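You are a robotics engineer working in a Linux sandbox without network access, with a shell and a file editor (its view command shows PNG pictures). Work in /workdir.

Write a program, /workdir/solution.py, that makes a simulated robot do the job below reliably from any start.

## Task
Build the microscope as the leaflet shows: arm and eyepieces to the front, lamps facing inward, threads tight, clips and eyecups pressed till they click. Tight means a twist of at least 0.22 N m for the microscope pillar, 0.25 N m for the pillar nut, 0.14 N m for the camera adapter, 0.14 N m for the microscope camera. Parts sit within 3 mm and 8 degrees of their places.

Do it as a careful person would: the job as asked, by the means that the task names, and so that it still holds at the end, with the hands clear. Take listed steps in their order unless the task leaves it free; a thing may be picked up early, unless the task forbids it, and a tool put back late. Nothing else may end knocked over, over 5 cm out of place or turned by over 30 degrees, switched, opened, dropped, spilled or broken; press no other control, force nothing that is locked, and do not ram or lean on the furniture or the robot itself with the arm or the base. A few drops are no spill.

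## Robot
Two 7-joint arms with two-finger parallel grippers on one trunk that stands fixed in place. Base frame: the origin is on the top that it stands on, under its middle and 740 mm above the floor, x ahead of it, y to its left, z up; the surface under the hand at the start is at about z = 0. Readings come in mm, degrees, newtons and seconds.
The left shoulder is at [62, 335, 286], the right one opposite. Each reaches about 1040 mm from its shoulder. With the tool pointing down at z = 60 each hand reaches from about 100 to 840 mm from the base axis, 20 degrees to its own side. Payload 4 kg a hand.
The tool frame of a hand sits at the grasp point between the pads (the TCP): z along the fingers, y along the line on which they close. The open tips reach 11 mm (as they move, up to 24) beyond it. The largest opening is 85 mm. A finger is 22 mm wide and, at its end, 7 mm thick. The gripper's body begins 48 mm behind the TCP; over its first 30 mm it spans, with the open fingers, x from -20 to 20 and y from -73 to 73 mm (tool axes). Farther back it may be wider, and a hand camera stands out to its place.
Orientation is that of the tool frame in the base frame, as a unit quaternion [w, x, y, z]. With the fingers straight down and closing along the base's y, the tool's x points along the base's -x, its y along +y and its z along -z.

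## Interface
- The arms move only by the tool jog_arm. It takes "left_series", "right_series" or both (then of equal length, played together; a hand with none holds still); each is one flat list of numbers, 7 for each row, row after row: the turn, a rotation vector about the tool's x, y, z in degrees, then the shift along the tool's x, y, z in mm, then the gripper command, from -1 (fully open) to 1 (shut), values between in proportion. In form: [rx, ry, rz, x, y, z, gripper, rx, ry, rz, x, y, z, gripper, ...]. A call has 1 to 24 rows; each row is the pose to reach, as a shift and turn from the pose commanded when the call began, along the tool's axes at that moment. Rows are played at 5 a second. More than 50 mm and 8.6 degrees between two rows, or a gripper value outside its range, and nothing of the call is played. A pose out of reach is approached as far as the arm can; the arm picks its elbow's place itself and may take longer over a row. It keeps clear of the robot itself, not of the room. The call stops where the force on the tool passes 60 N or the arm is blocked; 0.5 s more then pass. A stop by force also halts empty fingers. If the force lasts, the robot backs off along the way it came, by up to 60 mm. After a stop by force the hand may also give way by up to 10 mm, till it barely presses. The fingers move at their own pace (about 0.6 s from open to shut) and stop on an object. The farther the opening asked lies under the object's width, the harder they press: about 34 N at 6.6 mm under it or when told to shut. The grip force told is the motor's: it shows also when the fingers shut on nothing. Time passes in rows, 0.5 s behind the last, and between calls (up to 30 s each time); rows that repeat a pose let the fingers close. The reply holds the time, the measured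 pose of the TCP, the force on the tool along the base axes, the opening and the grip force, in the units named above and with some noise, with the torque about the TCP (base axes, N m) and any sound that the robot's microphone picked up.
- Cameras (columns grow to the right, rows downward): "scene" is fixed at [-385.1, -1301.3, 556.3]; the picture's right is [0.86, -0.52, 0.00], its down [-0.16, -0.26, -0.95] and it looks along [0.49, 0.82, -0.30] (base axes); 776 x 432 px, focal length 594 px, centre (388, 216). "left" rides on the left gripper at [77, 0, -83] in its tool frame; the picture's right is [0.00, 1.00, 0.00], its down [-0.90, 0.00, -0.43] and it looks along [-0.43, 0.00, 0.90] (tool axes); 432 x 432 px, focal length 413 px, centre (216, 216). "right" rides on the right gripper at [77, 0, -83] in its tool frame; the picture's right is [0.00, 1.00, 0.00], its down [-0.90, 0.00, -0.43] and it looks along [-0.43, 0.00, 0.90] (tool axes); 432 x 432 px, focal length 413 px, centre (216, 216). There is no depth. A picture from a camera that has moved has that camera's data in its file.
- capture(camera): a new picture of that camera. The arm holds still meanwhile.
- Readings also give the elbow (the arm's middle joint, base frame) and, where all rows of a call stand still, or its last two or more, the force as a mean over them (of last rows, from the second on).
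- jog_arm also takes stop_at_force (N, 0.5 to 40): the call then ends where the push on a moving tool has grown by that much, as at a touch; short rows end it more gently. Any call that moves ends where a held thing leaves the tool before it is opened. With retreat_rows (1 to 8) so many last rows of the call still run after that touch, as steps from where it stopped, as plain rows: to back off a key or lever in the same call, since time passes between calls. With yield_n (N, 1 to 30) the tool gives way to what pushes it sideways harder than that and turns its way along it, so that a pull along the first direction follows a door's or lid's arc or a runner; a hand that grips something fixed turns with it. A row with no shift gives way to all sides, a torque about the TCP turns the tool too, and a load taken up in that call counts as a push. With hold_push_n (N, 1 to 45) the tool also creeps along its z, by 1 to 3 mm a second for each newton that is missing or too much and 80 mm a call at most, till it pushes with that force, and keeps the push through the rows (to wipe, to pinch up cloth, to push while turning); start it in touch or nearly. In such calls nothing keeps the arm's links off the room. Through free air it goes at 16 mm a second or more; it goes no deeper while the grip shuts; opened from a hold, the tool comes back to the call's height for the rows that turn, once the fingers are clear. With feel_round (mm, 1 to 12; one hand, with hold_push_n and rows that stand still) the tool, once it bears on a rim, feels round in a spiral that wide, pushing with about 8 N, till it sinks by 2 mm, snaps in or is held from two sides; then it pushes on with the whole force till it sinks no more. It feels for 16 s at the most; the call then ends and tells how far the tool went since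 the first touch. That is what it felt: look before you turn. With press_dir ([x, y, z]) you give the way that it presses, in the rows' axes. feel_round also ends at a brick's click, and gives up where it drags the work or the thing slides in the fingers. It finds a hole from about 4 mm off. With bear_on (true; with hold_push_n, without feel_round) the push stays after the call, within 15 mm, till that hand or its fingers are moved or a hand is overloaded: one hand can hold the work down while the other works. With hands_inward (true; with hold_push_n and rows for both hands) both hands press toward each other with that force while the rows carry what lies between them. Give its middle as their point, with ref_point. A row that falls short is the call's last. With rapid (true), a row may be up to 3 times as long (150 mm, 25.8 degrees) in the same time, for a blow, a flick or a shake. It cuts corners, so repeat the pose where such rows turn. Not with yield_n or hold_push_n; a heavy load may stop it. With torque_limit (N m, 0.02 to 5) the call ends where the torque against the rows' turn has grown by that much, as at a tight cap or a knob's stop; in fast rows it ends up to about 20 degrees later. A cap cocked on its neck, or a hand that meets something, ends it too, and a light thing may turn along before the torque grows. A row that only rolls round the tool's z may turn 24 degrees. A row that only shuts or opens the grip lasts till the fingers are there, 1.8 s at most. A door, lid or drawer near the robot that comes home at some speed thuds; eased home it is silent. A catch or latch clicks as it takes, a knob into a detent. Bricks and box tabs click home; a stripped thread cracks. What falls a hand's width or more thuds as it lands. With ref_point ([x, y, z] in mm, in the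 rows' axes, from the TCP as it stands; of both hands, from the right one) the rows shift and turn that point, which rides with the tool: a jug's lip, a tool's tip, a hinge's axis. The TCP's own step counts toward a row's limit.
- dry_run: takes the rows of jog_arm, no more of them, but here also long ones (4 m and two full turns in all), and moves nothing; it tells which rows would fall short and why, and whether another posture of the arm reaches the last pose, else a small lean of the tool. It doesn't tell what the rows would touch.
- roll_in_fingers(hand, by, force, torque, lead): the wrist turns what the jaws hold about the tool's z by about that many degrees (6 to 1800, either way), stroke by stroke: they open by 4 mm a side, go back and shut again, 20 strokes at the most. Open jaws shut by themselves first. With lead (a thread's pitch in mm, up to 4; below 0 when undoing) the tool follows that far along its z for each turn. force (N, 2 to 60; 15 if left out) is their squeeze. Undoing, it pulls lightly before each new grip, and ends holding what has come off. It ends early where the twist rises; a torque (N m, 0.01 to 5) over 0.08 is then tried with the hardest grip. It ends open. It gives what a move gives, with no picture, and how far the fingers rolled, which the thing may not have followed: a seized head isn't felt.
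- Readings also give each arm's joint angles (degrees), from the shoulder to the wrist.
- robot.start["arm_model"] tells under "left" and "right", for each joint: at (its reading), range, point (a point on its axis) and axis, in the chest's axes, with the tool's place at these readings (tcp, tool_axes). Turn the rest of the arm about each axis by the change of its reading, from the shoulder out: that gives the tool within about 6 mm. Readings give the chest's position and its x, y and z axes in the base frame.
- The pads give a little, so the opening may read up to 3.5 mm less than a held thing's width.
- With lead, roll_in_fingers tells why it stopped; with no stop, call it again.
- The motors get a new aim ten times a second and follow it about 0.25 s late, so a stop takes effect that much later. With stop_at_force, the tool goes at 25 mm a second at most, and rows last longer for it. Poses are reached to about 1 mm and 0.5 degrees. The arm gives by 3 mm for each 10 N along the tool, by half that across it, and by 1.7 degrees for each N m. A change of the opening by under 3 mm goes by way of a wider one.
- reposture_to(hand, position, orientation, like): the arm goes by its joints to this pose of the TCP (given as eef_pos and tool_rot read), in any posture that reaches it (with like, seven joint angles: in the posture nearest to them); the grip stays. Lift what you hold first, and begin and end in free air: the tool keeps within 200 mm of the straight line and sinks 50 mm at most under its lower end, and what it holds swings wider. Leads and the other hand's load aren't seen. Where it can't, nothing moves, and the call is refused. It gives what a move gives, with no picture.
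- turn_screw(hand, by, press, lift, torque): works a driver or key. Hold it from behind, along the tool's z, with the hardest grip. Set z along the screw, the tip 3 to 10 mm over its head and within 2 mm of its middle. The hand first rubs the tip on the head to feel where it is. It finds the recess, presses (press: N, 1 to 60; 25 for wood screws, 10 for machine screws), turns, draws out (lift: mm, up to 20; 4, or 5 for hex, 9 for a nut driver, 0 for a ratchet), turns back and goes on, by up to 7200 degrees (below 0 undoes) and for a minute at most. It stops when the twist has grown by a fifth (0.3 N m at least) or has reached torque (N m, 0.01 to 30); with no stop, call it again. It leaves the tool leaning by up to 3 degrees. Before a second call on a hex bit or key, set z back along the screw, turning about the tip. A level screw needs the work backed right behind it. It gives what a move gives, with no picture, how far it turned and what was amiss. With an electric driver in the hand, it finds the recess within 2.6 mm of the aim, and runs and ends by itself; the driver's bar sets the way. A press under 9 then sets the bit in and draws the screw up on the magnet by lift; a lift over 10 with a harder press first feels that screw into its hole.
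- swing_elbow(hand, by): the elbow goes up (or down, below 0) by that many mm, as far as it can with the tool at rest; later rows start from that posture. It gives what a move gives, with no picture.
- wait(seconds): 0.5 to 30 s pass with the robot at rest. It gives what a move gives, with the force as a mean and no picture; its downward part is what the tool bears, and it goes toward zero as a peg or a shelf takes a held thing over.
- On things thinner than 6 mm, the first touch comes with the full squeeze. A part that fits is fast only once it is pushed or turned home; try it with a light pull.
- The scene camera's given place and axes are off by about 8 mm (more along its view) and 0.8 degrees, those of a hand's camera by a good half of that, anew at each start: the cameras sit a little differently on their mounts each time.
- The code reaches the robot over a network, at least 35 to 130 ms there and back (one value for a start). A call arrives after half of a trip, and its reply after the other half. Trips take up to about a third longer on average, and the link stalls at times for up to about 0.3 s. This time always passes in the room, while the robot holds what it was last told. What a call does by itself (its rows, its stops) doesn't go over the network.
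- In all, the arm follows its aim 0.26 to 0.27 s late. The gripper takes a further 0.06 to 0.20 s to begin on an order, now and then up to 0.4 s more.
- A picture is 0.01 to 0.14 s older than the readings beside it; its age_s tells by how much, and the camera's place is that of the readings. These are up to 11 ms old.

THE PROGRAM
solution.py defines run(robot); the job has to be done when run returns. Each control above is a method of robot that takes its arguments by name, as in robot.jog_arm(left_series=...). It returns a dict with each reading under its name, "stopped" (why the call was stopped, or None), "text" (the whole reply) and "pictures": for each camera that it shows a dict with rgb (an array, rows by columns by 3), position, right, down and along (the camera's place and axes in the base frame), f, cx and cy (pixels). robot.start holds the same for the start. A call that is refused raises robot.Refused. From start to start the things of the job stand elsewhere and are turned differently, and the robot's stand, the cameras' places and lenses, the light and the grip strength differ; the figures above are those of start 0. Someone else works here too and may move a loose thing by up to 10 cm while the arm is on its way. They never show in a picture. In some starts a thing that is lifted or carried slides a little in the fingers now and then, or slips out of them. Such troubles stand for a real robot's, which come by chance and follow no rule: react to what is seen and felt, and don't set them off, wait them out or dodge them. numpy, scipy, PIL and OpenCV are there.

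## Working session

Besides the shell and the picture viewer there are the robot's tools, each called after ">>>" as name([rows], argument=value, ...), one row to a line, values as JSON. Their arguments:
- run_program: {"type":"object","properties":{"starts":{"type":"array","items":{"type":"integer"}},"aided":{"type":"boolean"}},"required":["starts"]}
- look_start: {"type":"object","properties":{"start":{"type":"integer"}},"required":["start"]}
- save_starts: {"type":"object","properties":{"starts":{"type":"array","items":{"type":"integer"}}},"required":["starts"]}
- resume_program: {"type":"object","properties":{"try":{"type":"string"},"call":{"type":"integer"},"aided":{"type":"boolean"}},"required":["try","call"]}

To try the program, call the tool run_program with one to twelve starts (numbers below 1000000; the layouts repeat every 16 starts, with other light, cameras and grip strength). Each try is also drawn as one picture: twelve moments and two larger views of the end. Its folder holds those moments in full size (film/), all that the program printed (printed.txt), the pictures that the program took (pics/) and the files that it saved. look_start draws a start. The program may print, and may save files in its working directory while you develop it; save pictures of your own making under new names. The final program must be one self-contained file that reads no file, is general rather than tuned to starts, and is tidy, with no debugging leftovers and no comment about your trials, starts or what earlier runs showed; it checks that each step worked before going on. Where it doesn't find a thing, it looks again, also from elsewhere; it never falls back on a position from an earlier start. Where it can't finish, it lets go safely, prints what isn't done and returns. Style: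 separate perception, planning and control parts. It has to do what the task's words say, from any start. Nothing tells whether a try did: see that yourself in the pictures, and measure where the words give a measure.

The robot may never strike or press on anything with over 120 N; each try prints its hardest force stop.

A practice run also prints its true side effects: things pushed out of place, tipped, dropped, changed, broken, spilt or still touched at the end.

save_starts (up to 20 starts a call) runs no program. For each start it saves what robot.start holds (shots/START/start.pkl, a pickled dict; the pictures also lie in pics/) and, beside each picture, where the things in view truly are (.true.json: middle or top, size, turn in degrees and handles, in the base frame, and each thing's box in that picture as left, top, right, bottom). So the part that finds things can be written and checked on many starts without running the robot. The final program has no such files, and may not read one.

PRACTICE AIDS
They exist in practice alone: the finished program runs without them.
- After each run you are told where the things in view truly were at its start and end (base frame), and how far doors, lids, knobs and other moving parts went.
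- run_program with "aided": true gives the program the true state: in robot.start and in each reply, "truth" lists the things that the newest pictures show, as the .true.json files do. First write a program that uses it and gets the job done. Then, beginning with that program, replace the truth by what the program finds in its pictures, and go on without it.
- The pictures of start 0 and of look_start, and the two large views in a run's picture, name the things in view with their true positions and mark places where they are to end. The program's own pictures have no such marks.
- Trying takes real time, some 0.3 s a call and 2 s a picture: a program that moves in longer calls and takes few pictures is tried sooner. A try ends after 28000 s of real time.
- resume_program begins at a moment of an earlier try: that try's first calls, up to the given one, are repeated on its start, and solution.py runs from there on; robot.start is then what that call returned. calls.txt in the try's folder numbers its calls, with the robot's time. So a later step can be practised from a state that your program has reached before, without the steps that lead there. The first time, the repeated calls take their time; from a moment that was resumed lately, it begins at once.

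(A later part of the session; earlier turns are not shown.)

```bash
cd /workdir; cat src/70_job.py; cat overlay.py; cat mk.py; cat dev.py
```

```text
# ======================================================================
# The job
# ======================================================================

class Job:
    """Follows the leaflet."""

    ATTEMPTS = 10
    PILLAR_GIVE = 12.0      # degrees that the pillar turns on for each N m

    def __init__(self, robot):
        self.crew = Crew(robot)
        self.desk, self.planner, self.fitter = self.crew.desk, self.crew.planner, Fitter(self.crew)
        self.twists = {}

    def tasks(self):
        """The name of each thing to do, and how to do it."""
        for step in STEPS:
            yield f'fit the {step.name}', partial(self.build, step)
            if step.name == 'pillar':
                yield 'tighten the pillar', self.tighten_pillar
            if step.kind in ('clip', 'arm', 'head'):
                yield f'straighten the {step.name}', partial(self.straighten, step.name, step.name)
            if step.kind == 'camera' or step is STEPS[-1]:
                yield f'turn the head to the front after the {step.name}', partial(self.straighten, 'viewing head', 'camera')
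        yield 'make sure that the pillar and its nut are tight', self.tighten_nut

    def run(self):
        tasks = list(self.tasks())
        try:
            if not resume(self, tasks):  #DEV
              self.crew.get_ready(); self.crew.take_stock()  #DEV
            #PROD self.crew.get_ready()
            #PROD self.crew.take_stock()
            while tasks:
                checkpoint(self, tasks)  #DEV
                self.insist(*tasks[0])
                tasks.pop(0)
        except (Trouble, self.crew.refusal) as trouble:
            print(f'Giving up: {trouble}.')
        self.clear_away()
        undone = [name for name, _ in tasks] + [
            f'get the {step.name} tight' for step in STEPS
            if step.name in self.twists and self.twists[step.name] < step.thread.needed]
        log('twists', self.twists)  #DEV
        print(f'Not done: {", ".join(undone)}.' if undone else 'The microscope is built.')

    def insist(self, name, task):
        self.planner.shunned.clear()
        for _ in range(self.ATTEMPTS):
            try:
                self.fitter.free_hand()
                return task()
            except (Trouble, self.crew.refusal) as trouble:
                print(f'Trying to {name}: {trouble}.')
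                fail_fast(self)  #DEV
        raise Trouble(f'could not {name}')

    def clear_away(self):
        for action in (self.fitter.free_hand, *(partial(self.crew.park, hand) for hand in self.crew.hands.values())):
            try:
                action()
            except (Trouble, self.crew.refusal) as trouble:
                print(f'Clearing away: {trouble}.')

    def seat_of(self, step):
        """Where a part is to go.  The arm is set a little short, by as much as the nut will turn the pillar on."""
        twist = self.twists.get('pillar', 0)
        short = self.PILLAR_GIVE * np.clip(STEP_OF['pillar nut'].thread.wanted - twist, 0, 0.6 * twist)
        return self.desk.built[step.onto].pose @ turn('z', short if step.kind == 'arm' else 0) @ step.seat

    def build(self, step):
        fitter, desk = self.fitter, self.desk
        if desk.base_in_doubt:
            self.crew.find_base()
        part = self.crew.find_in_guide(step, self.seat_of(step)) if desk.missing()[step.kind] else None
        if desk.missing()[step.kind] or desk.lost:
            self.crew.find_missing()
        goal = self.take_up(step, part) if part else self.bring(step)
        fitter.seat(goal, min(step.rest, fitter.hold.height_over(goal)) if part and step.thread else step.rest)
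        if step.click:
            fitter.click(goal)
        if step.thread:
            self.twists[step.name] = fitter.screw(goal, step.thread)
        part = fitter.hold.part
        part.pose = self.seat_of(step) if SYMMETRY[step.kind] != 360 else goal
        if step.kind == 'camera':
            part.pose = level_pose(fitter.hold.body.pose, part.pose[2, 3])
        desk.built[step.name] = part
        self.verify(step, fitter.let_go())

    def bring(self, step):
        """Brings a part into the mouth of its guide; returns the pose in which it is to end.
        A lamp that can't be brought there rightly turned is first set in crosswise, and taken anew."""
        fitter = self.fitter
        for yaws in ((0, 90, 180, 270) if step.kind == 'lamp' else (0,), (0,)):
            seat = self.seat_of(step)
            guides = [Station(seat @ turn('z', yaw), seat[:3, 2] * (step.depth + 15), fee=5.0 * bool(yaw),
                              threaded=bool(step.thread)) for yaw in yaws]
            transfer = fitter.fetch(step.kind, guides)
            goal = self.insert(step, inverse(seat) @ transfer.goal)
            if transfer.end.station is guides[0]:
                break
            fitter.seat(goal, step.rest)
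            fitter.hold.part.pose = goal
            fitter.let_go()
        return goal

    def insert(self, step, spin):
        """Brings the held part into the mouth of its guide, turned from its seat by a spin; returns its goal."""
        fitter = self.fitter
        self.crew.forget_sounds()
        for offsets in fitter.PROBES:
            views = [fitter.carry(self.seat_of(step) @ spin @ shift(z=step.depth + height)) for height in (65, 30)]
            self.crew.locate(step.onto, views)
            goal = self.seat_of(step) @ spin
            if fitter.enter(goal, step, offsets):
                return goal
            fitter.lift(goal, step.depth + 30)
        self.desk.base_in_doubt = True
        raise Trouble(f'the {step.kind} does not find its opening')

    def take_up(self, step, part):
        """Grips a part that is in its guide already; returns the pose in which it is to end."""
        seat = self.seat_of(step)
        try:
            self.take_hold(part, GRIPS[step.kind][0], bool(step.thread))
            self.fitter.note_load()
        finally:
            if self.desk.held is None:
                self.desk.forget(part)
        self.fitter.hold.entered = True
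        return seat @ level_pose(inverse(seat) @ part.pose)

    def take_hold(self, part, grip, threaded=False):
        """Grips a part that stays on the microscope, after a look at it."""
        station = Station(part.pose, part.pose[:3, 2], threaded=threaded, part=part)
        transfer = self.fitter.choose(partial(self.planner.hold, station, grip), part)
        if transfer is None:
            raise OutOfReach(f'no hand can take hold of the {part.kind}')
        view = self.fitter.approach(transfer)
        for name in [name for name, other in self.desk.built.items() if other is part]:
            self.crew.locate(name, [view])
        self.fitter.grip(transfer)

    def verify(self, step, view):
        """Checks that a part has stayed in its seat, with a second look if the first leaves a doubt."""
        desk, part = self.desk, self.desk.built[step.name]
        fit = fit_pose(part, [view], [1, 1, 2, 0.5, 0.5, 3 * bool(SYMMETRY[part.kind])], near(desk.things(), part), part.pose)
        log('after', to_twist(inverse(part.pose) @ fit.pose), fit.support, round(fit.length), keep=(Body(part.mesh, fit.pose), view))  #DEV
        if fit.support > 0.35 and fit.length > 60 and (inverse(part.pose) @ fit.pose)[2, 3] < 3:
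            return
        del desk.built[step.name]
        desk.forget(part)
        found = self.crew.find_in_guide(step, part.pose)
        if found is None or (inverse(part.pose) @ found.pose)[2, 3] > 2.5:
            if found:
                desk.forget(found)
            raise Trouble(f'the {step.kind} has not stayed in its seat')
        desk.built[step.name] = found

    def tighten(self, name, grip, torque):
        """Grips a threaded part again and turns it to a torque; returns the twist reached, or 0 if it is out of reach."""
        part = self.desk.built[name]
        try:
            self.take_hold(part, grip)
        except OutOfReach:
            return 0.0
        twist = self.fitter.tighten(part.pose[:3, 3], torque)
        self.fitter.let_go()
        return twist

    def tighten_pillar(self):
        """Where the fingers slip on the pillar's shaft too early, its wide foot gives them more leverage."""
        thread = STEP_OF['pillar'].thread
        if self.twists['pillar'] < thread.needed + 0.04:
            self.twists['pillar'] = max(self.twists['pillar'], self.tighten('pillar', PILLAR_FOOT, thread.wanted))

    def tighten_nut(self):
        """Work on the head may have loosened the pillar.  A twist on the nut goes through both threads."""
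        twist = self.tighten('pillar nut', GRIPS['nut'][0], STEP_OF['pillar nut'].thread.wanted - 0.03)
        for name in ('pillar', 'pillar nut'):
            self.twists[name] = max(self.twists[name], twist)

    def skew_of(self, name):
        """How far a built part is turned from where it belongs, counterclockwise, after a look at it."""
        desk, step = self.desk, STEP_OF[name]
        part = desk.built[name]
        self.crew.locate(name, self.crew.look_round(part.middle, 170 + 2 * part.mesh.radius, (-45, 45)), loose=True)
        proper = desk.built['base'].pose if step.kind == 'head' else self.seat_of(step)
        log('skew', name, wrap(heading(part.pose[:3, 0]) - heading(proper[:3, 0])))  #DEV
        return wrap(heading(part.pose[:3, 0]) - heading(proper[:3, 0]))

    def straighten(self, name, handle):
        """Turns a built part about its axis to where it belongs, by itself or by a part that is fast on it."""
        part, handle = self.desk.built[name], self.desk.built[handle]
        for _ in range(3):
            skew = self.skew_of(name)
            if abs(skew) < {'clip': 3.0, 'arm': 1.0, 'head': 1.5}[part.kind]:
                return
            try:
                self.take_hold(handle, GRIPS[handle.kind][0])
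            except OutOfReach:
                break
            hand = self.fitter.hold.hand
            self.fitter.give_way(np.eye(4))
            before = heading(hand.pose[:3, 1])
            hand.twist(part.pose[:3, 3], skew, 1.0, torque_limit=0.15)
            self.fitter.give_way(np.eye(4))
            self.desk.move_built(name, part.pose @ turn('z', heading(hand.pose[:3, 1]) - before))
            self.fitter.let_go()
        if abs(self.skew_of(name)) > 6:
            raise Trouble(f'the {name} stays askew')


def run(robot):
    robot = Watched(robot)  #DEV
    Job(robot).run()
import pickle as _pk, os as _os, time as _time
np.set_printoptions(precision=2,suppress=True,linewidth=200)
class Watched:
    me=None
    def __init__(s,r): s.r=r; s.n=0; s.start=r.start; s.Refused=r.Refused; s.t=r.start.get('time',0); s.last_text=''; Watched.me=s; s.kept=0; s.t0=_time.time()
    def __getattr__(s,k):
        f=getattr(s.r,k)
        def g(**a):
            s.n+=1; r=f(**a); s.t=r.get('time',s.t); s.last_text=r['text'][-260:]
            if r.get('stopped') and not any(o in a for o in('stop_at_force','torque_limit')): _out('  STOPPED',k,r['stopped'])
            snd=r.get('sound') or r.get('heard')
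            if snd: _out('  SOUND',snd)
            return r
        return g
def _fmt(a): return '%.2f'%a if isinstance(a,(float,np.floating)) else str(a)
def _out(*a):
    w=Watched.me
    with open('log.txt','a') as f: f.write('%4d %6.0f '%(w.n,w.t)+' '.join(map(_fmt,a))+'\n')
def _draw(body,v,size=300):
    o=Outline(body,v)
    if not len(o.index): return np.zeros((size,size,3),np.uint8)
    c=(o.pixels.min(0)+o.pixels.max(0))/2; r=np.ptp(o.pixels,axis=0).max()/2+14; k=size/2/r
    im=cv2.warpAffine(v.rgb[...,::-1].copy(),np.array([[k,0,size/2-k*c[0]],[0,k,size/2-k*c[1]]]),(size,size),flags=cv2.INTER_CUBIC)
    im=(255*(im/255)**.75).astype(np.uint8)
    for p,ff in zip((o.pixels-c)*k+size/2,o.nearest(np.zeros(len(o.index)),1.0)[1]): cv2.circle(im,(int(p[0]*16),int(p[1]*16)),11,(0,255,0) if ff>.3 else (0,0,255),-1,cv2.LINE_AA,4)
    return im
def _kind(mesh): return next((k for k,m in [*MESHES.items(),*LANDMARKS.items()] if m is mesh),None)
def _pack(v):
    own=[(_kind(b.mesh),b.pose,None if _kind(b.mesh) else 2*float(np.abs(b.mesh.quads[:12,:,1]).min())) for b in v.own_parts]
    return dict(jpg=cv2.imencode('.png',v.rgb)[1],told=v.told,pose=v.pose,f=v.focal,side=v.camera,own=own)
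def log(*a,keep=None):
    w=Watched.me
    if keep:
        name='k%04d_%d'%(w.n,w.kept); w.kept+=1; a=(*a,name); _os.makedirs('keep',exist_ok=True)
        cv2.imwrite(f'keep/{name}.jpg',np.hstack([_draw(keep[0],v) for v in keep[1:]]))
        _pk.dump(dict(kind=_kind(keep[0].mesh),pose=keep[0].pose,views=[_pack(v) for v in keep[1:]],built=[(n,p.kind,p.pose) for n,p in w.job.desk.built.items()]),open(f'keep/{name}.pkl','wb'))
    _out(*a)
def log_parts(desk,views,kind=None):
    w=Watched.me; _os.makedirs('keep',exist_ok=True)
    _pk.dump(dict(views=[_pack(v) for v in views],parts=[(p.kind,p.pose,p.quality) for p in desk.parts],racks=[(r.mesh is LAMP_RACK,r.pose) for r in desk.racks]),open('keep/s%04d.pkl'%w.n,'wb'))
    _out('parts; missing',list(desk.missing()),'racks',len(desk.racks),'cpu %.0f'%_time.process_time(),' | '.join('%s %d,%d,%.0f L%d q%.2f'%(p.kind,*p.pose[:3,3],p.lean,p.quality) for p in desk.loose() if kind in(None,p.kind)))
def checkpoint(job,tasks):
    w=Watched.me; d=job.desk; _out('=====',tasks[0][0],'real %.0f cpu %.0f'%(_time.time()-w.t0,_time.process_time())); _os.makedirs('state',exist_ok=True)
    _pk.dump(dict(n=w.n,left=[t[0] for t in tasks],parts=[(p.kind,p.pose,p.quality) for p in d.parts],built={k:d.parts.index(p) for k,p in d.built.items()},racks=[(r.mesh is LAMP_RACK,r.pose) for r in d.racks],
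      clutter=d.clutter,covered=d.covered,twists=job.twists,strength=job.planner.strength,hands={k:(h.command,h.mount_error,h.mount) for k,h in job.crew.hands.items()},
      rd={k:v for k,v in job.crew.hands['left'].readings.items() if k not in('pictures','truth')}),open('state/%04d.pkl'%w.n,'wb'))
    if STOP_AT and STOP_AT in tasks[0][0]: raise Trouble('dev stop')
_State=_pk.load(open(RESUME,'rb')) if RESUME else None
if _State:
    _Hand_init=Hand.__init__
    def _init(s,robot,readings,side):
        for k,v in _State['rd'].items(): readings.setdefault(k,v)
        robot.start=dict(robot.start,arm_model=_State['rd']['arm_model'],**{'chest position':_State['rd']['chest position']})
        s.robot,s.readings,s.side,s.heard=robot,readings,side,''; s.linkage=Linkage(robot.start,side); s.command,s.mount_error,s.mount=_State['hands'][side]
    Hand.__init__=_init
def resume(job,tasks):
    w=Watched.me; w.job=job; S=_State
    if not S: return False
    d=job.desk; w.n=S['n']; d.parts=[Part(MESHES[k],p,k,q) for k,p,q in S['parts']]; d.built={k:d.parts[i] for k,i in S['built'].items()}
    d.racks=[Body(LAMP_RACK if a else DISC_RACK,p) for a,p in S['racks']]; d.clutter,d.covered=S['clutter'],S['covered']; job.twists=S['twists']; job.planner.strength=S['strength']
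    while tasks[0][0]!=S['left'][0]: tasks.pop(0)
    return True
def fail_fast(job):
    w=Watched.me; w.fails=w.__dict__.get('fails',0)+1
    if w.fails>MAX_FAILS: job.clear_away=lambda:None; raise Trouble('dev: too many troubles')
_print=print
def print(*a):
    _print(*a); _out('PRINT',*a)
def log_plan(t):
    if t is None: return _out('plan NONE')
    g=t.start.grasp; k=t.start.station.part.kind
    _out('plan',k,t.side,'grip',GRIPS[k].index(g.grip) if g.grip in GRIPS[k] else '-','tilt',g.tilt,'az',g.azimuth,'len',float(g.length),'cost',float(t.cost),*(('via',t.end.station.pose[:2,3].round(),'up',t.end.station.pose[2,2]) if t.end.station.fee else ()))
def inject_drop(fitter,pose):
    w=Watched.me; h=fitter.hold; done=w.__dict__.setdefault('dropped',set()); rng=np.random.default_rng(w.n+int(abs(h.hand.pose[0,3])*10))
    if not DROPS or h.part.kind not in DROPS.split(',') or h.part.kind in done: return
    done.add(h.part.kind); r=fitter.crew.route(h.hand,h.hand.pose,h.tool_for(pose),np.vstack([hand_boxes(h.hand.width),load_box(h.part.mesh,h.load)]))
    rows=paced(r,46,8.); n=max(1,int(len(rows)*rng.uniform(.1,.8))); rows=rows[:min(n+3,22)]; org=h.hand.pose; v=h.hand.series(inverse(org)@rows); k=next(iter(v))
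    for i in range(max(len(rows)-3,0),len(rows)): v[k][7*i+6]=float(max(1-(h.hand.width+14)/42.5,-1))
    h.hand.call('jog_arm',**v); h.hand.rest(); h.hand.set_opening(0); _out('INJECTED DROP',h.part.kind,h.body.middle.round())
    raise Trouble('dev drop')
import fcntl as _fc
def _locked(f):
    def g(*a,**k):
        while True:
            for i in range(3):
                h=open('/tmp/stock%d.lock'%i,'w')
                try: _fc.flock(h,_fc.LOCK_EX|_fc.LOCK_NB)
                except OSError: h.close(); continue
                try: return f(*a,**k)
                finally: h.close()
            import select; select.select([],[],[],2)
    return g
Desk.take_stock=_locked(Desk.take_stock)
cv2.setNumThreads(1)
"""mk.py [final] [resume=path] [stop=text] [fails=n] [extra.py]"""
import sys,glob,re
opt=dict(a.split('=',1) for a in sys.argv[1:] if '=' in a)
src=''.join(open(f).read() for f in sorted(glob.glob('/workdir/src/*.py')))
if 'final' in sys.argv:
    src=''.join(l.replace('#PROD ','') for l in src.splitlines(True) if not l.rstrip().endswith('#DEV'))
else:
    src+=f"\nRESUME={opt.get('resume')!r}; STOP_AT={opt.get('stop')!r}; MAX_FAILS={opt.get('fails',99)}; DROPS={opt.get('drop')!r}\n"+open('/workdir/overlay.py').read()
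    src+=''.join(open(a).read() for a in sys.argv[1:] if a.endswith('.py'))
compile(src,'solution.py','exec'); open('/workdir/solution.py','w').write(src); print(len(src.splitlines()),'lines')
exec(open('/workdir/lib.py').read())
import json,os
RUNS=sorted([os.path.basename(p) for p in glob.glob('/workdir/runs/02[78]_start*')],key=lambda r:int(r.split('start')[1])%16)
def load_survey(run):
    d=pickle.load(open(f'/workdir/runs/{run}/survey.pkl','rb')); out=[]
    for q in d['views']:
        T=q['told']; v=View(dict(rgb=q['rgb'],position=T[:3,3],right=T[:3,0],down=T[:3,1],along=T[:3,2],f=q["f"],cx=216,cy=216),q["side"])
        v.own_parts=[Body(Mesh([block(*b,DARK) for b in finger_boxes(q['width'])]),q['hand'])]; v.side=q['side']; v.d=q; out.append(v)
    return out,d['start']
NAMES={'microscope base':'base','stage disc':'disc','stage clip':'clip','side lamp':'lamp','microscope pillar':'pillar','riser sleeve':'sleeve','focus arm':'arm','pillar collar':'collar','pillar nut':'nut','zoom body':'zoom','viewing head':'head','relay lens':'relay','camera adapter':'adapter','microscope camera':'camera','eyepiece':'eyepiece','eyecup':'eyecup'}
def truth(n):
    out=[]
    for f in glob.glob(f'/workdir/shots/{n%16}/pics/*.true.json'):
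        T=json.load(open(f)); T=T['things'] if isinstance(T,dict) else T
        for t in T:
            e=(NAMES.get(t['name'],t['name']),tuple(t['centre']))
            if e not in out: out.append(e)
    return out
def calibrated(n):
    r=RUNS[n]; V,s=load_survey(r); f=f'/workdir/tmp/cal_{r}.pkl'
    if not os.path.exists(f): calibrate(V,{'left':np.eye(4),'right':np.eye(4)}); pickle.dump([v.pose for v in V],open(f,'wb'))
    for v,p in zip(V,pickle.load(open(f,'rb'))): v.pose=p
    return V,s
def fixtures(s): return [Body(PEDESTAL,shift(*Linkage(s,k).shoulder[:2])) for k in('left','right')]+[Body(MAST,np.eye(4))]
def ortho(v,c,r=70,z=0,size=260):
    g=np.linspace(r,-r,size); X,Y=np.meshgrid(g,g,indexing='ij')
    px=v.project(np.stack([X+c[0],Y+c[1],0*X+z],-1))[0].astype(np.float32)
    return (255*(cv2.remap(v.rgb[...,::-1].copy(),px[...,0],px[...,1],cv2.INTER_CUBIC)/255)**.8).astype(np.uint8)
def unpack(q):
    T=q['told']; v=View(dict(rgb=cv2.imdecode(q['jpg'],1),position=T[:3,3],right=T[:3,0],down=T[:3,1],along=T[:3,2],f=q['f'],cx=216,cy=216),q['side']); v.pose=q['pose']
    v.own_parts=[Body(MESHES[k] if k else Mesh([block(*b,DARK) for b in finger_boxes(w)]),p) for k,p,w in q['own']]
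    return v
def kept(run,name):
    d=pickle.load(open(glob.glob(f'/workdir/runs/{run}/keep/{name}*.pkl')[0],'rb'))
    return Body(MESHES[d['kind']],d['pose']),[unpack(q) for q in d['views']],{n:Part(MESHES[k],p,k) for n,k,p in d['built']}
def scene(run,name):
    d=pickle.load(open(f'/workdir/runs/{run}/keep/{name}.pkl','rb'))
    return [unpack(q) for q in d['views']],[Part(MESHES[k],p,k,q) for k,p,q in d['parts']],[Body(LAMP_RACK if a else DISC_RACK,p) for a,p in d['racks']]
```

```bash
cd /workdir; cat runs/032_start58/printed.txt | head -60; grep -v '^ *[0-9]* *[0-9]*   \(lower\|force\)' runs/032_start58/log.txt | cut -c1-230 | sed -n '1,400p' | awk 'NR>60' | head -190
```

```text
The lamp has slid in the fingers by 5 mm and 5 degrees.
The zoom has slid in the fingers by 4 mm and 0 degrees.
Trying to fit the zoom body: the zoom does not find its opening.
The zoom has slid in the fingers by 2 mm and 0 degrees.
Trying to fit the zoom body: the zoom does not find its opening.
Trying to fit the zoom body: the zoom does not find its opening.
Trying to fit the zoom body: the base is not where it was.
Trying to fit the zoom body: the base is not where it was.
Trying to fit the zoom body: the base is not where it was.
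Trying to fit the zoom body: the base is not where it was.
Trying to fit the zoom body: the zoom is not to be seen.
Trying to fit the zoom body: the zoom is not to be seen.
Trying to fit the zoom body: the zoom is not to be seen.
Giving up: could not fit the zoom body.
Not done: fit the zoom body, fit the viewing head, straighten the viewing head, fit the relay lens, fit the camera adapter, fit the camera, turn the head to the front after the camera, fit the first eyepiece, fit the second eyepiece, fit the first eyecup, fit the second eyecup, turn the head to the front after the second eyecup, make sure that the pillar and its nut are tight.
 418    631 seen lamp [ 0.01 -0.04 -0.47 -0.13 -0.45  0.41] 0.59 k0418_30
 430    645 grip 15.90 29.5 [-0.05  0.06 -0.36] [ 0.56  0.19  0.25 -0.42 -0.13 -0.15]
 432    646 in hand [-0.16 -1.06  0.42 -0.5  -0.08  0.03] 0.51 k0432_31
 438    664 hold 0.28 15.90 k0438_32
 438    664 slid [-0.66 -0.56 -3.16  5.26  0.44  0.06] 0.51 0.59 k0438_33
 438    664 PRINT The lamp has slid in the fingers by 5 mm and 5 degrees.
 442    668 hold 0.91 15.90 k0442_34
 442    668 locate base [ 0.1   0.44 -0.    0.   -0.    0.06] 0.83 782 k0442_35
 478    706 plan lamp right grip 0 tilt 15 az 180 len 18.16 cost 1.90
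 481    713 seen lamp [ 0.47  0.4  -0.   -0.   -0.    0.26] 0.53 k0481_36
 492    727 grip 16.10 29.8 [0.01 0.13 0.25] [ 0.14  0.34  0.74  0.03 -0.06 -0.18]
 494    728 in hand [-0.18  0.06 -0.55 -0.08  0.22  0.04] 0.25 k0494_37
 498    735 hold 0.77 16.10 k0498_38
 502    738 hold 0.90 16.10 k0502_39
 502    738 locate base [ 0.02 -0.36 -0.    0.   -0.   -0.01] 0.81 636 k0502_40
 534    776 after [ 0.8  -0.08 -0.12 -0.12  0.12 -0.79] 0.57 423 k0534_41
 534    776 ===== fit the pillar real 846 cpu 197
 536    776 plan pillar right grip 0 tilt 0 az 270 len 34.00 cost 1.83
 539    781 seen pillar [-0.2  -0.91  0.    0.    0.   -0.  ] 0.57 k0539_42
 550    796 grip 21.70 29.8 [-0.31  0.32  0.09] [-0.53  0.44 -0.52 -0.32 -0.16 -0.  ]
 552    797 in hand [ 1.29  0.98 -0.32  0.27 -0.23 -0.  ] 0.52 k0552_43
 556    804 hold 0.76 21.70 k0556_44
 559    806 hold 0.71 21.70 k0559_45
 559    806 locate base [-0.2  -0.24 -0.    0.   -0.   -0.01] 0.84 437 k0559_46
 582    835   stroke 104 False 5.70 [-3.3 -1.1  0.6] [ 0.01 -0.02  0.04] [-0.81 -0.26] 
 598    858   stroke 272 False 4.82 [-3.6 -2.5  2.8] [-0.11  0.11 -0.01] [-0.49  0.56] 
 614    881   stroke 450 False 5.02 [-0.2  0.3  2.7] [0.02 0.01 0.01] [-0.1   0.37] 
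 630    905   stroke 633 False 3.42 [-1.8  2.7  2.4] [-0.02  0.    0.05] [0.11 0.39] 
 644    927   stroke 812 False 2.72 [-1.1 -0.5  4.1] [-0.01  0.02  0.04] [0.2  0.13] 
 660    950   stroke 992 False 1.72 [-0.2  0.8  3.1] [ 0.03 -0.03  0.03] [0.19 0.08] 
 676    973   stroke 1171 False 1.32 [-1.9  0.3  3.2] [0.02 0.03 0.07] [0.39 0.38] 
 692    996   stroke 1352 False 1.12 [-0.5 -0.1  2.5] [0.03 0.03 0.04] [-0.02 -0.12] 
 708   1015   stroke 1369 False 1.02 [-0.8  1.   2. ] [ 0.   -0.01  0.02] [ 0.03 -0.29] 
 710   1021   stroke 1419 True 0.82 [-0.8  0.6  0.9] [-0.03  0.02 -0.15] [-0.05 -0.1 ] 
 726   1038   tighten 0.17 0.13 [ 0.07 -0.22  0.29] 16.91 [ -0.16  -0.07 188.71] 
 731   1044   tighten 0.17 0.21 [-0.04 -0.33  0.15] 15.40 [ -0.16  -0.07 188.71] 
 736   1049   tighten 0.19 0.22 [ 0.02 -0.49  0.01] 13.78 [ -0.16  -0.07 188.71] 
 741   1055   tighten 0.22 0.21 [ 0.18 -0.23  0.21] 12.17 [ -0.16  -0.07 188.71] 
 746   1060   tighten 0.19 0.23 [-0.5  -0.18 -0.14] 11.02 [ -0.16  -0.07 188.71] 
 751   1066   tighten 0.24 0.28 [-0.25 -0.16  0.46] 9.64 [ -0.16  -0.07 188.71] 
 756   1071   tighten 0.27 0.27 [-0.24 -0.22  0.17] 8.49 [ -0.16  -0.07 188.71] 
 761   1076   tighten 0.27 0.27 [-0.3 -0.4  0.3] 7.57 [ -0.16  -0.07 188.71] 
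 766   1082   tighten 0.27 0.31 [-0.36 -0.59  0.  ] 6.65 [ -0.16  -0.07 188.71] 
 771   1087   tighten 0.27 0.29 [ 0.01 -0.53  0.13] 5.62 [ -0.16  -0.07 188.71] 
 776   1092   tighten 0.32 0.32 [-0.58 -0.36  0.18] 4.70 [ -0.06  -0.07 188.71] 
 781   1098   tighten 0.32 0.32 [ 0.1  -0.37  0.32] 3.67 [ -0.06  -0.07 188.71] 
 786   1103   tighten 0.32 0.35 [-0.25 -0.42  0.34] 2.52 [  0.04  -0.07 188.71] 
 791   1108   tighten 0.32 0.37 [-0.12 -0.33  0.16] 1.60 [  0.04  -0.07 188.71] 
 796   1114   tighten 0.32 0.33 [ 0.1  -0.34  0.32] 0.34 [  0.14  -0.07 188.71] 
 804   1123 after [-0.14  0.24 -0.69  0.03  0.1   0.  ] 0.65 352 k0804_47
 804   1123 ===== tighten the pillar real 1181 cpu 201
 804   1123 ===== fit the riser sleeve real 1181 cpu 201
 806   1123 plan sleeve right grip 0 tilt 45 az 75 len 31.11 cost 3.23
 810   1133 seen sleeve [-0.53 -0.92  0.   -0.    0.   -0.  ] 0.74 k0810_48
 818   1145 grip 32.90 30.1 [-0.19 -0.19  0.6 ] [ 0.35  0.09  0.02  0.04 -0.05  0.03]
 820   1146 in hand [-0.09 -0.39 -0.09  0.   -0.01  0.01] 0.79 k0820_49
 824   1152 hold 0.96 32.90 k0824_50
 828   1155 hold 0.85 32.90 k0828_51
 828   1155 locate base [ 0.  0.  0. -0.  0.  0.] 0.00 0 k0828_52
 863   1202 after [-0.08 -1.57 -0.61  0.19 -0.05 -0.  ] 0.83 456 k0863_53
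 863   1202 ===== fit the focus arm real 1266 cpu 207
 865   1202 plan arm right grip 0 tilt 15 az 270 len 16.16 cost 2.07
 869   1212 seen arm [-0.17 -0.02  0.    0.   -0.    0.21] 0.57 k0869_54
 880   1226 grip 68.10 29.7 [-0.42  0.03  0.88] [ 0.55  0.56 -0.12  0.06  0.14 -0.12]
 882   1227 in hand [ 0.77  0.13 -0.15  0.2  -0.27  0.08] 0.42 k0882_55
 886   1234 hold 0.94 68.10 k0886_56
 889   1236 hold 0.91 68.10 k0889_57
 889   1236 locate base [ 0.13 -0.23 -0.   -0.    0.   -0.01] 0.89 94 k0889_58
 916   1270 after [ 0.12  1.29 -1.47 -0.01 -0.56  0.34] 0.60 1469 k0916_59
 916   1270 ===== straighten the focus arm real 1327 cpu 212
 922   1278 locate focus arm [ 0.19 -0.18 -0.    0.   -0.    0.07] 0.54 2131 k0922_60
 922   1278 skew focus arm 0.07
 922   1278 ===== fit the collar real 1334 cpu 213
 924   1278 plan collar right grip 0 tilt 0 az 45 len 17.00 cost 1.40
 928   1287 seen collar [-0.21 -0.2   0.   -0.    0.   -0.  ] 0.42 k0928_61
 943   1303 grip 37.50 29.7 [ 0.2  -0.19  0.3 ] [-0.21  0.22 -0.   -0.26  0.02  0.33]
 945   1304 in hand [-0.39 -0.93 -0.95 -0.53  0.21  0.01] 0.56 k0945_62
 949   1312 hold 0.87 37.50 k0949_63
 952   1314 hold 0.91 37.50 k0952_64
 952   1314 locate base [ 0.09 -0.31 -0.    0.   -0.    0.01] 0.80 39 k0952_65
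 982   1348 after [-0.1   0.17 -1.03 -0.03  0.04  0.  ] 0.82 334 k0982_66
 982   1348 ===== fit the pillar nut real 1396 cpu 217
 984   1348 plan nut right grip 0 tilt 0 az 0 len 12.60 cost 1.40
 988   1355 seen nut [-1.08 -0.28  0.   -0.   -0.    0.  ] 0.51 k0988_67
1003   1371 grip 39.50 29.6 [-0.25 -0.13  0.06] [ 0.38  0.43 -0.41  0.11 -0.11 -0.11]
1005   1372 in hand [-0.14  0.21 -0.33 -0.   -0.37 -0.01] 0.26 k1005_68
1010   1380 hold 0.92 39.50 k1010_69
1013   1382 hold 0.91 39.50 k1013_70
1013   1382 locate base [ 0.09 -0.31 -0.    0.   -0.    0.01] 0.80 41 k1013_71
1037   1410   stroke 105 False 8.50 [-1.3  0.   5.1] [0.   0.06 0.03] [-0.03 -0.01] 
1051   1431   stroke 270 False 7.91 [-1.6  0.9  3.3] [0.02 0.05 0.03] [ 0.02 -0.43] 
1067   1454   stroke 451 False 7.12 [-0.9  0.4  4.5] [0.02 0.1  0.  ] [-0.05 -0.69] 
1083   1478   stroke 631 False 6.82 [ 1.4 -0.4  5.1] [-0.08 -0.16  0.04] [-0.04  0.16] 
1099   1502   stroke 812 False 5.72 [-0.1  0.7  2.6] [-0.02  0.    0.04] [-0.01  0.28] 
1112   1522   stroke 991 False 4.61 [ 0.  -0.2  3.8] [0.   0.06 0.01] [ 0.02 -0.25] 
1128   1545   stroke 1169 False 3.71 [-0.2 -0.1  4. ] [-0.03  0.03  0.02] [ 0.25 -0.32] 
1144   1569   stroke 1352 False 2.82 [-0.6 -3.   3.3] [-0.01  0.02  0.05] [ 0.15 -0.54] 
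1160   1592   stroke 1532 False 2.71 [-0.7 -0.2  3.3] [0.   0.03 0.07] [ 0.3  -0.35] 
1176   1616   stroke 1709 False 2.82 [0.  3.4 3.9] [-0.01  0.03  0.03] [ 0.03 -0.37] 
1192   1639   stroke 1890 False 0.52 [ 1.2 -0.4  3.2] [0.   0.07 0.01] [-0.31 -0.86] 
1208   1663   stroke 2073 False 0.62 [-0.2  0.3  3.3] [0.04 0.02 0.04] [-0.16 -0.7 ] 
1224   1682   stroke 2090 False 0.62 [-1.9 -1.   4.2] [-0.02  0.01  0.03] [ 0.19 -0.05] 
1227   1691   stroke 2173 True 0.32 [ 0.  -0.2  1.1] [ 0.03 -0.02 -0.14] [ 0.18 -0.33] 
1245   1710   tighten 0.08 0.17 [-0.36 -0.15  0.27] -14.59 [ 0.17 -0.32 25.3 ] 
1250   1716   tighten 0.13 0.19 [-0.11 -0.08 -0.1 ] -17.14 [ 0.17 -0.32 25.3 ] 
1255   1722   tighten 0.12 0.15 [ 0.03 -0.38 -0.08] -19.45 [ 0.17 -0.32 25.3 ] 
1260   1728   tighten 0.15 0.24 [ 0.08 -0.04 -3.23] -21.68 [ 0.17 -0.32 25.3 ] 
1265   1733   tighten 0.14 0.27 [0.11 0.21 0.42] -23.65 [ 0.17 -0.32 25.3 ] 
1270   1739   tighten 0.20 0.34 [-0.1   0.06 -0.09] -26.02 [ 0.17 -0.32 25.3 ] 
1275   1745   tighten 0.21 0.35 [ 0.8   0.72 -0.03] -27.54 [ 0.17 -0.42 25.3 ] 
1280   1750   tighten 0.22 0.34 [ 0.15 -0.1  -0.1 ] -28.96 [ 0.17 -0.32 25.3 ] 
1285   1756   tighten 0.23 0.36 [ 0.92  0.26 -0.39] -30.38 [ 0.17 -0.42 25.3 ] 
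1290   1761   tighten 0.26 0.37 [0.08 0.01 0.13] -31.69 [ 0.17 -0.42 25.3 ] 
1295   1767   tighten 0.24 0.38 [-0.32 -0.14  0.05] -32.77 [ 0.17 -0.32 25.4 ] 
1300   1772   tighten 0.24 0.37 [-0.08 -0.41 -0.06] -33.94 [ 0.17 -0.32 25.4 ] 
1305   1778   tighten 0.26 0.37 [-0.38 -0.16  0.22] -35.17 [ 0.17 -0.32 25.4 ] 
1310   1783   tighten 0.26 0.36 [-0.29 -0.51  0.06] -36.11 [ 0.17 -0.42 25.4 ] 
1328   1802   tighten 0.26 0.41 [-0.21 -0.36  0.11] -38.79 [ 0.27  0.18 25.6 ] 
1333   1808   tighten 0.25 0.38 [-0.11 -0.32  0.06] -39.52 [ 0.17  0.18 25.6 ] 
1338   1813   tighten 0.26 0.39 [-0.16 -0.22  0.13] -40.60 [ 0.17  0.18 25.6 ] 
1343   1819   tighten 0.25 0.40 [-0.16  0.01  0.13] -41.58 [ 0.17  0.08 25.6 ] 
1348   1824   tighten 0.32 0.41 [-0.2  -0.39  0.48] -42.92 [ 0.17  0.08 25.6 ] 
1353   1829   tighten 0.31 0.45 [-1.11 -0.51  0.05] -43.69 [ 0.37  0.08 25.6 ] 
1358   1835   tighten 0.32 0.43 [-0.23 -0.13  0.31] -44.52 [ 0.27  0.08 25.6 ] 
1363   1840   tighten 0.31 0.45 [ 1.43 -1.74  0.03] -45.80 [ 0.27  0.08 25.6 ] 
1369   1846   tighten 0.32 0.48 [-0.66 -0.82  0.01] -46.52 [ 0.27 -0.02 25.6 ] 
1377   1855 after [-0.31  0.03  0.68 -0.01  0.    0.  ] 0.45 510 k1377_72
1377   1855 ===== fit the zoom body real 1932 cpu 221
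1379   1855 plan zoom right grip 0 tilt 15 az 225 len 21.16 cost 1.90
1382   1864 seen zoom [ 0.13 -0.08  0.    0.   -0.   -0.  ] 0.50 k1382_73
1392   1877 grip 57.80 29.8 [ 0.02  0.76 -0.09] [-0.23  0.29  0.09 -0.34 -0.07  0.09]
1394   1878 in hand [ 1.11 -0.42 -0.74 -0.11 -0.39 -0.03] 0.64 k1394_74
1398   1887 hold 0.92 57.80 k1398_75
1402   1890 hold 0.92 57.80 k1402_76
1402   1890 locate focus arm [ 0.83 -1.79 -0.    0.   -0.   -8.73] 0.15 1563 k1402_77
1413   1903 hold 0.92 57.80 k1413_78
1416   1905 hold 0.91 57.80 k1416_79
1416   1905 locate focus arm [ 1.33 -2.07 -0.    0.    0.   -8.9 ] 0.17 1550 k1416_80
1424   1915 hold 0.93 57.80 k1424_81
1428   1918 hold 0.92 57.80 k1428_82
1428   1918 locate focus arm [ 1.2  -2.11 -0.    0.    0.   -8.78] 0.17 1566 k1428_83
1433   1925 hold 0.13 57.80 k1433_84
1433   1925 slid [-0.94 -0.03 -3.79  0.47  0.04 -0.1 ] 0.64 0.63 k1433_85
1433   1925 PRINT The zoom has slid in the fingers by 4 mm and 0 degrees.
1437   1930 hold 0.98 57.80 k1437_86
1437   1930 locate focus arm [ 1.02 -1.65 -0.    0.    0.   -8.36] 0.16 1586 k1437_87
1445   1940 PRINT Trying to fit the zoom body: the zoom does not find its opening.
1468   1973 find base [ 0.23  0.86  0.   -0.   -0.   -0.09] 0.48
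1468   1973 locate base [ 0.48  0.2   0.    0.    0.   -0.1 ] 0.65 220 k1468_88
1474   1990 locate base [ 0.35  1.25 -0.   -0.    0.   -0.01] 0.27 136 k1474_89
1485   2008 parts; missing [] racks 2 cpu 245 head 371,-575,0 L0 q0.69 | eyepiece 183,-692,0 L0 q0.71 | adapter 254,-760,0 L0 q0.66 | eyepiece 220,-552,0 L0 q0.65 | camera 400,-758,0 L0 q0.60 | relay 258,-628,0 L0 q0.62 | eyecup 3
1487   2008 plan zoom right grip 0 tilt 15 az 285 len 21.16 cost 1.90
1490   2017 seen zoom [-0.06  0.24  0.    0.    0.    0.  ] 0.62 k1490_90
1501   2030 grip 57.50 29.8 [ 0.3  -0.13  0.12] [ 0.45  0.34 -0.19  0.27 -0.29 -0.21]
1503   2032 in hand [-0.05  0.44 -0.61  0.06  0.33 -0.03] 0.66 k1503_91
1508   2040 hold 0.95 57.50 k1508_92
1511   2042 hold 0.95 57.50 k1511_93
1511   2042 locate focus arm [ 1.12 -0.62 -0.   -0.    0.   -1.51] 0.12 2403 k1511_94
1520   2053 hold 0.94 57.50 k1520_95
1523   2055 hold 0.94 57.50 k1523_96
1523   2055 locate focus arm [ 1.32 -0.03 -0.    0.   -0.   -0.84] 0.12 2403 k1523_97
1535   2068 hold 0.94 57.50 k1535_98
1538   2070 hold 0.11 57.50 k1538_99
1538   2070 slid [ 0.52  0.27 -2.48  0.28 -0.19 -0.12] 0.66 0.65 k1538_100
1538   2070 PRINT The zoom has slid in the fingers by 2 mm and 0 degrees.
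1538   2070 locate focus arm [ 1.47  0.22  0.   -0.    0.   -0.85] 0.11 2405 k1538_101
1549   2084 hold 0.97 57.50 k1549_102
1552   2086 hold 0.97 57.50 k1552_103
1552   2086 locate focus arm [ 1.41 -0.38  0.   -0.    0.   -1.95] 0.12 2355 k1552_104
1557   2094 PRINT Trying to fit the zoom body: the zoom does not find its opening.
1580   2126 find base [-0.57 -0.74 -0.    0.   -0.    0.07] 0.48
1580   2126 locate base [ 0.33  0.02 -0.    0.    0.    1.02] 0.14 234 k1580_105
1586   2143 locate base [ 0.01  0.91 -0.   -0.   -0.   -1.04] 0.12 159 k1586_106
1596   2160 parts; missing [] racks 2 cpu 268 head 371,-575,0 L0 q0.69 | eyepiece 183,-692,0 L0 q0.71 | adapter 254,-760,0 L0 q0.66 | eyepiece 220,-552,0 L0 q0.65 | camera 400,-758,0 L0 q0.60 | relay 258,-628,0 L0 q0.62 | eyecup 3
1598   2160 plan zoom right grip 0 tilt 15 az 285 len 21.16 cost 1.90
1602   2172 seen zoom [-0.11 -0.14  0.    0.    0.    0.  ] 0.60 k1602_107
1613   2186 grip 57.60 29.5 [0.1  0.06 0.14] [ 0.17  0.73 -1.05  0.1   0.01  0.07]
1615   2187 in hand [ 0.32  0.82 -0.47  0.11  0.07 -0.04] 0.68 k1615_108
1620   2195 hold 0.95 57.60 k1620_109
1624   2198 hold 0.95 57.60 k1624_110
1624   2198 locate focus arm [ 0.93  0.6   0.    0.    0.   -2.06] 0.14 2379 k1624_111
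1635   2210 hold 0.95 57.60 k1635_112
1638   2212 hold 0.95 57.60 k1638_113
1638   2212 locate focus arm [ 0.93  0.61  0.    0.    0.   -2.44] 0.14 2383 k1638_114
1649   2225 hold 0.95 57.60 k1649_115
1652   2227 hold 0.95 57.60 k1652_116
1652   2227 locate focus arm [ 1.33  1.02  0.    0.    0.   -1.52] 0.15 2393 k1652_117
1663   2239 hold 0.95 57.60 k1663_118
1666   2241 hold 0.95 57.60 k1666_119
1666   2241 locate focus arm [ 0.92  0.56  0.    0.    0.   -1.77] 0.14 2383 k1666_120
```

```bash
cd /workdir; ls runs/032_start58 | head -20; ls runs | head -80 | tr '\n' ' '
```

```text
calls.txt
film
film.png
keep
log.txt
pics
printed.txt
solution.py
state
002_start1 003_start1 004_start1 005_start2 006_start2 007_start2 008_start2 009_start2 010_start2 011_start2 012_start2 013_start2 014_start2 015_start2 016_start2 017_start2 018_start2 019_start2 020_start2 021_start2 022_start2 023_start2 024_start2 025_start2 026_start2 027_start16 027_start21 027_start25 027_start29 028_start17 028_start18 028_start19 028_start20 028_start22 028_start23 028_start24 028_start26 028_start27 028_start28 028_start30 028_start31 029_start18 029_start19 029_start22 029_start31 030_start32 030_start33 030_start35 030_start37 030_start39 030_start40 030_start41 030_start42 030_start44 030_start45 030_start46 030_start47 031_start32 032_start51 032_start55 032_start58 032_start60 
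```

```bash
cd /workdir; ls runs/032_start58/keep | grep -E 'k1402|k1377|k0922' ; python3 - <<'E'
import cv2,glob,numpy as np
fs=[glob.glob(f'/workdir/runs/032_start58/keep/{n}*.jpg')[0] for n in('k0922_60','k1402_77','k1511_94')]
ims=[cv2.imread(f) for f in fs]; w=max(i.shape[1] for i in ims)
cv2.imwrite('/workdir/tmp/a.png',cv2.resize(np.vstack([np.pad(i,((0,0),(0,w-i.shape[1]),(0,0))) for i in ims]),None,fx=1.4,fy=1.4))
E
```

```text
k0922_60.jpg
k0922_60.pkl
k1377_72.jpg
k1377_72.pkl
k1402_76.jpg
k1402_76.pkl
k1402_77.jpg
k1402_77.pkl
```

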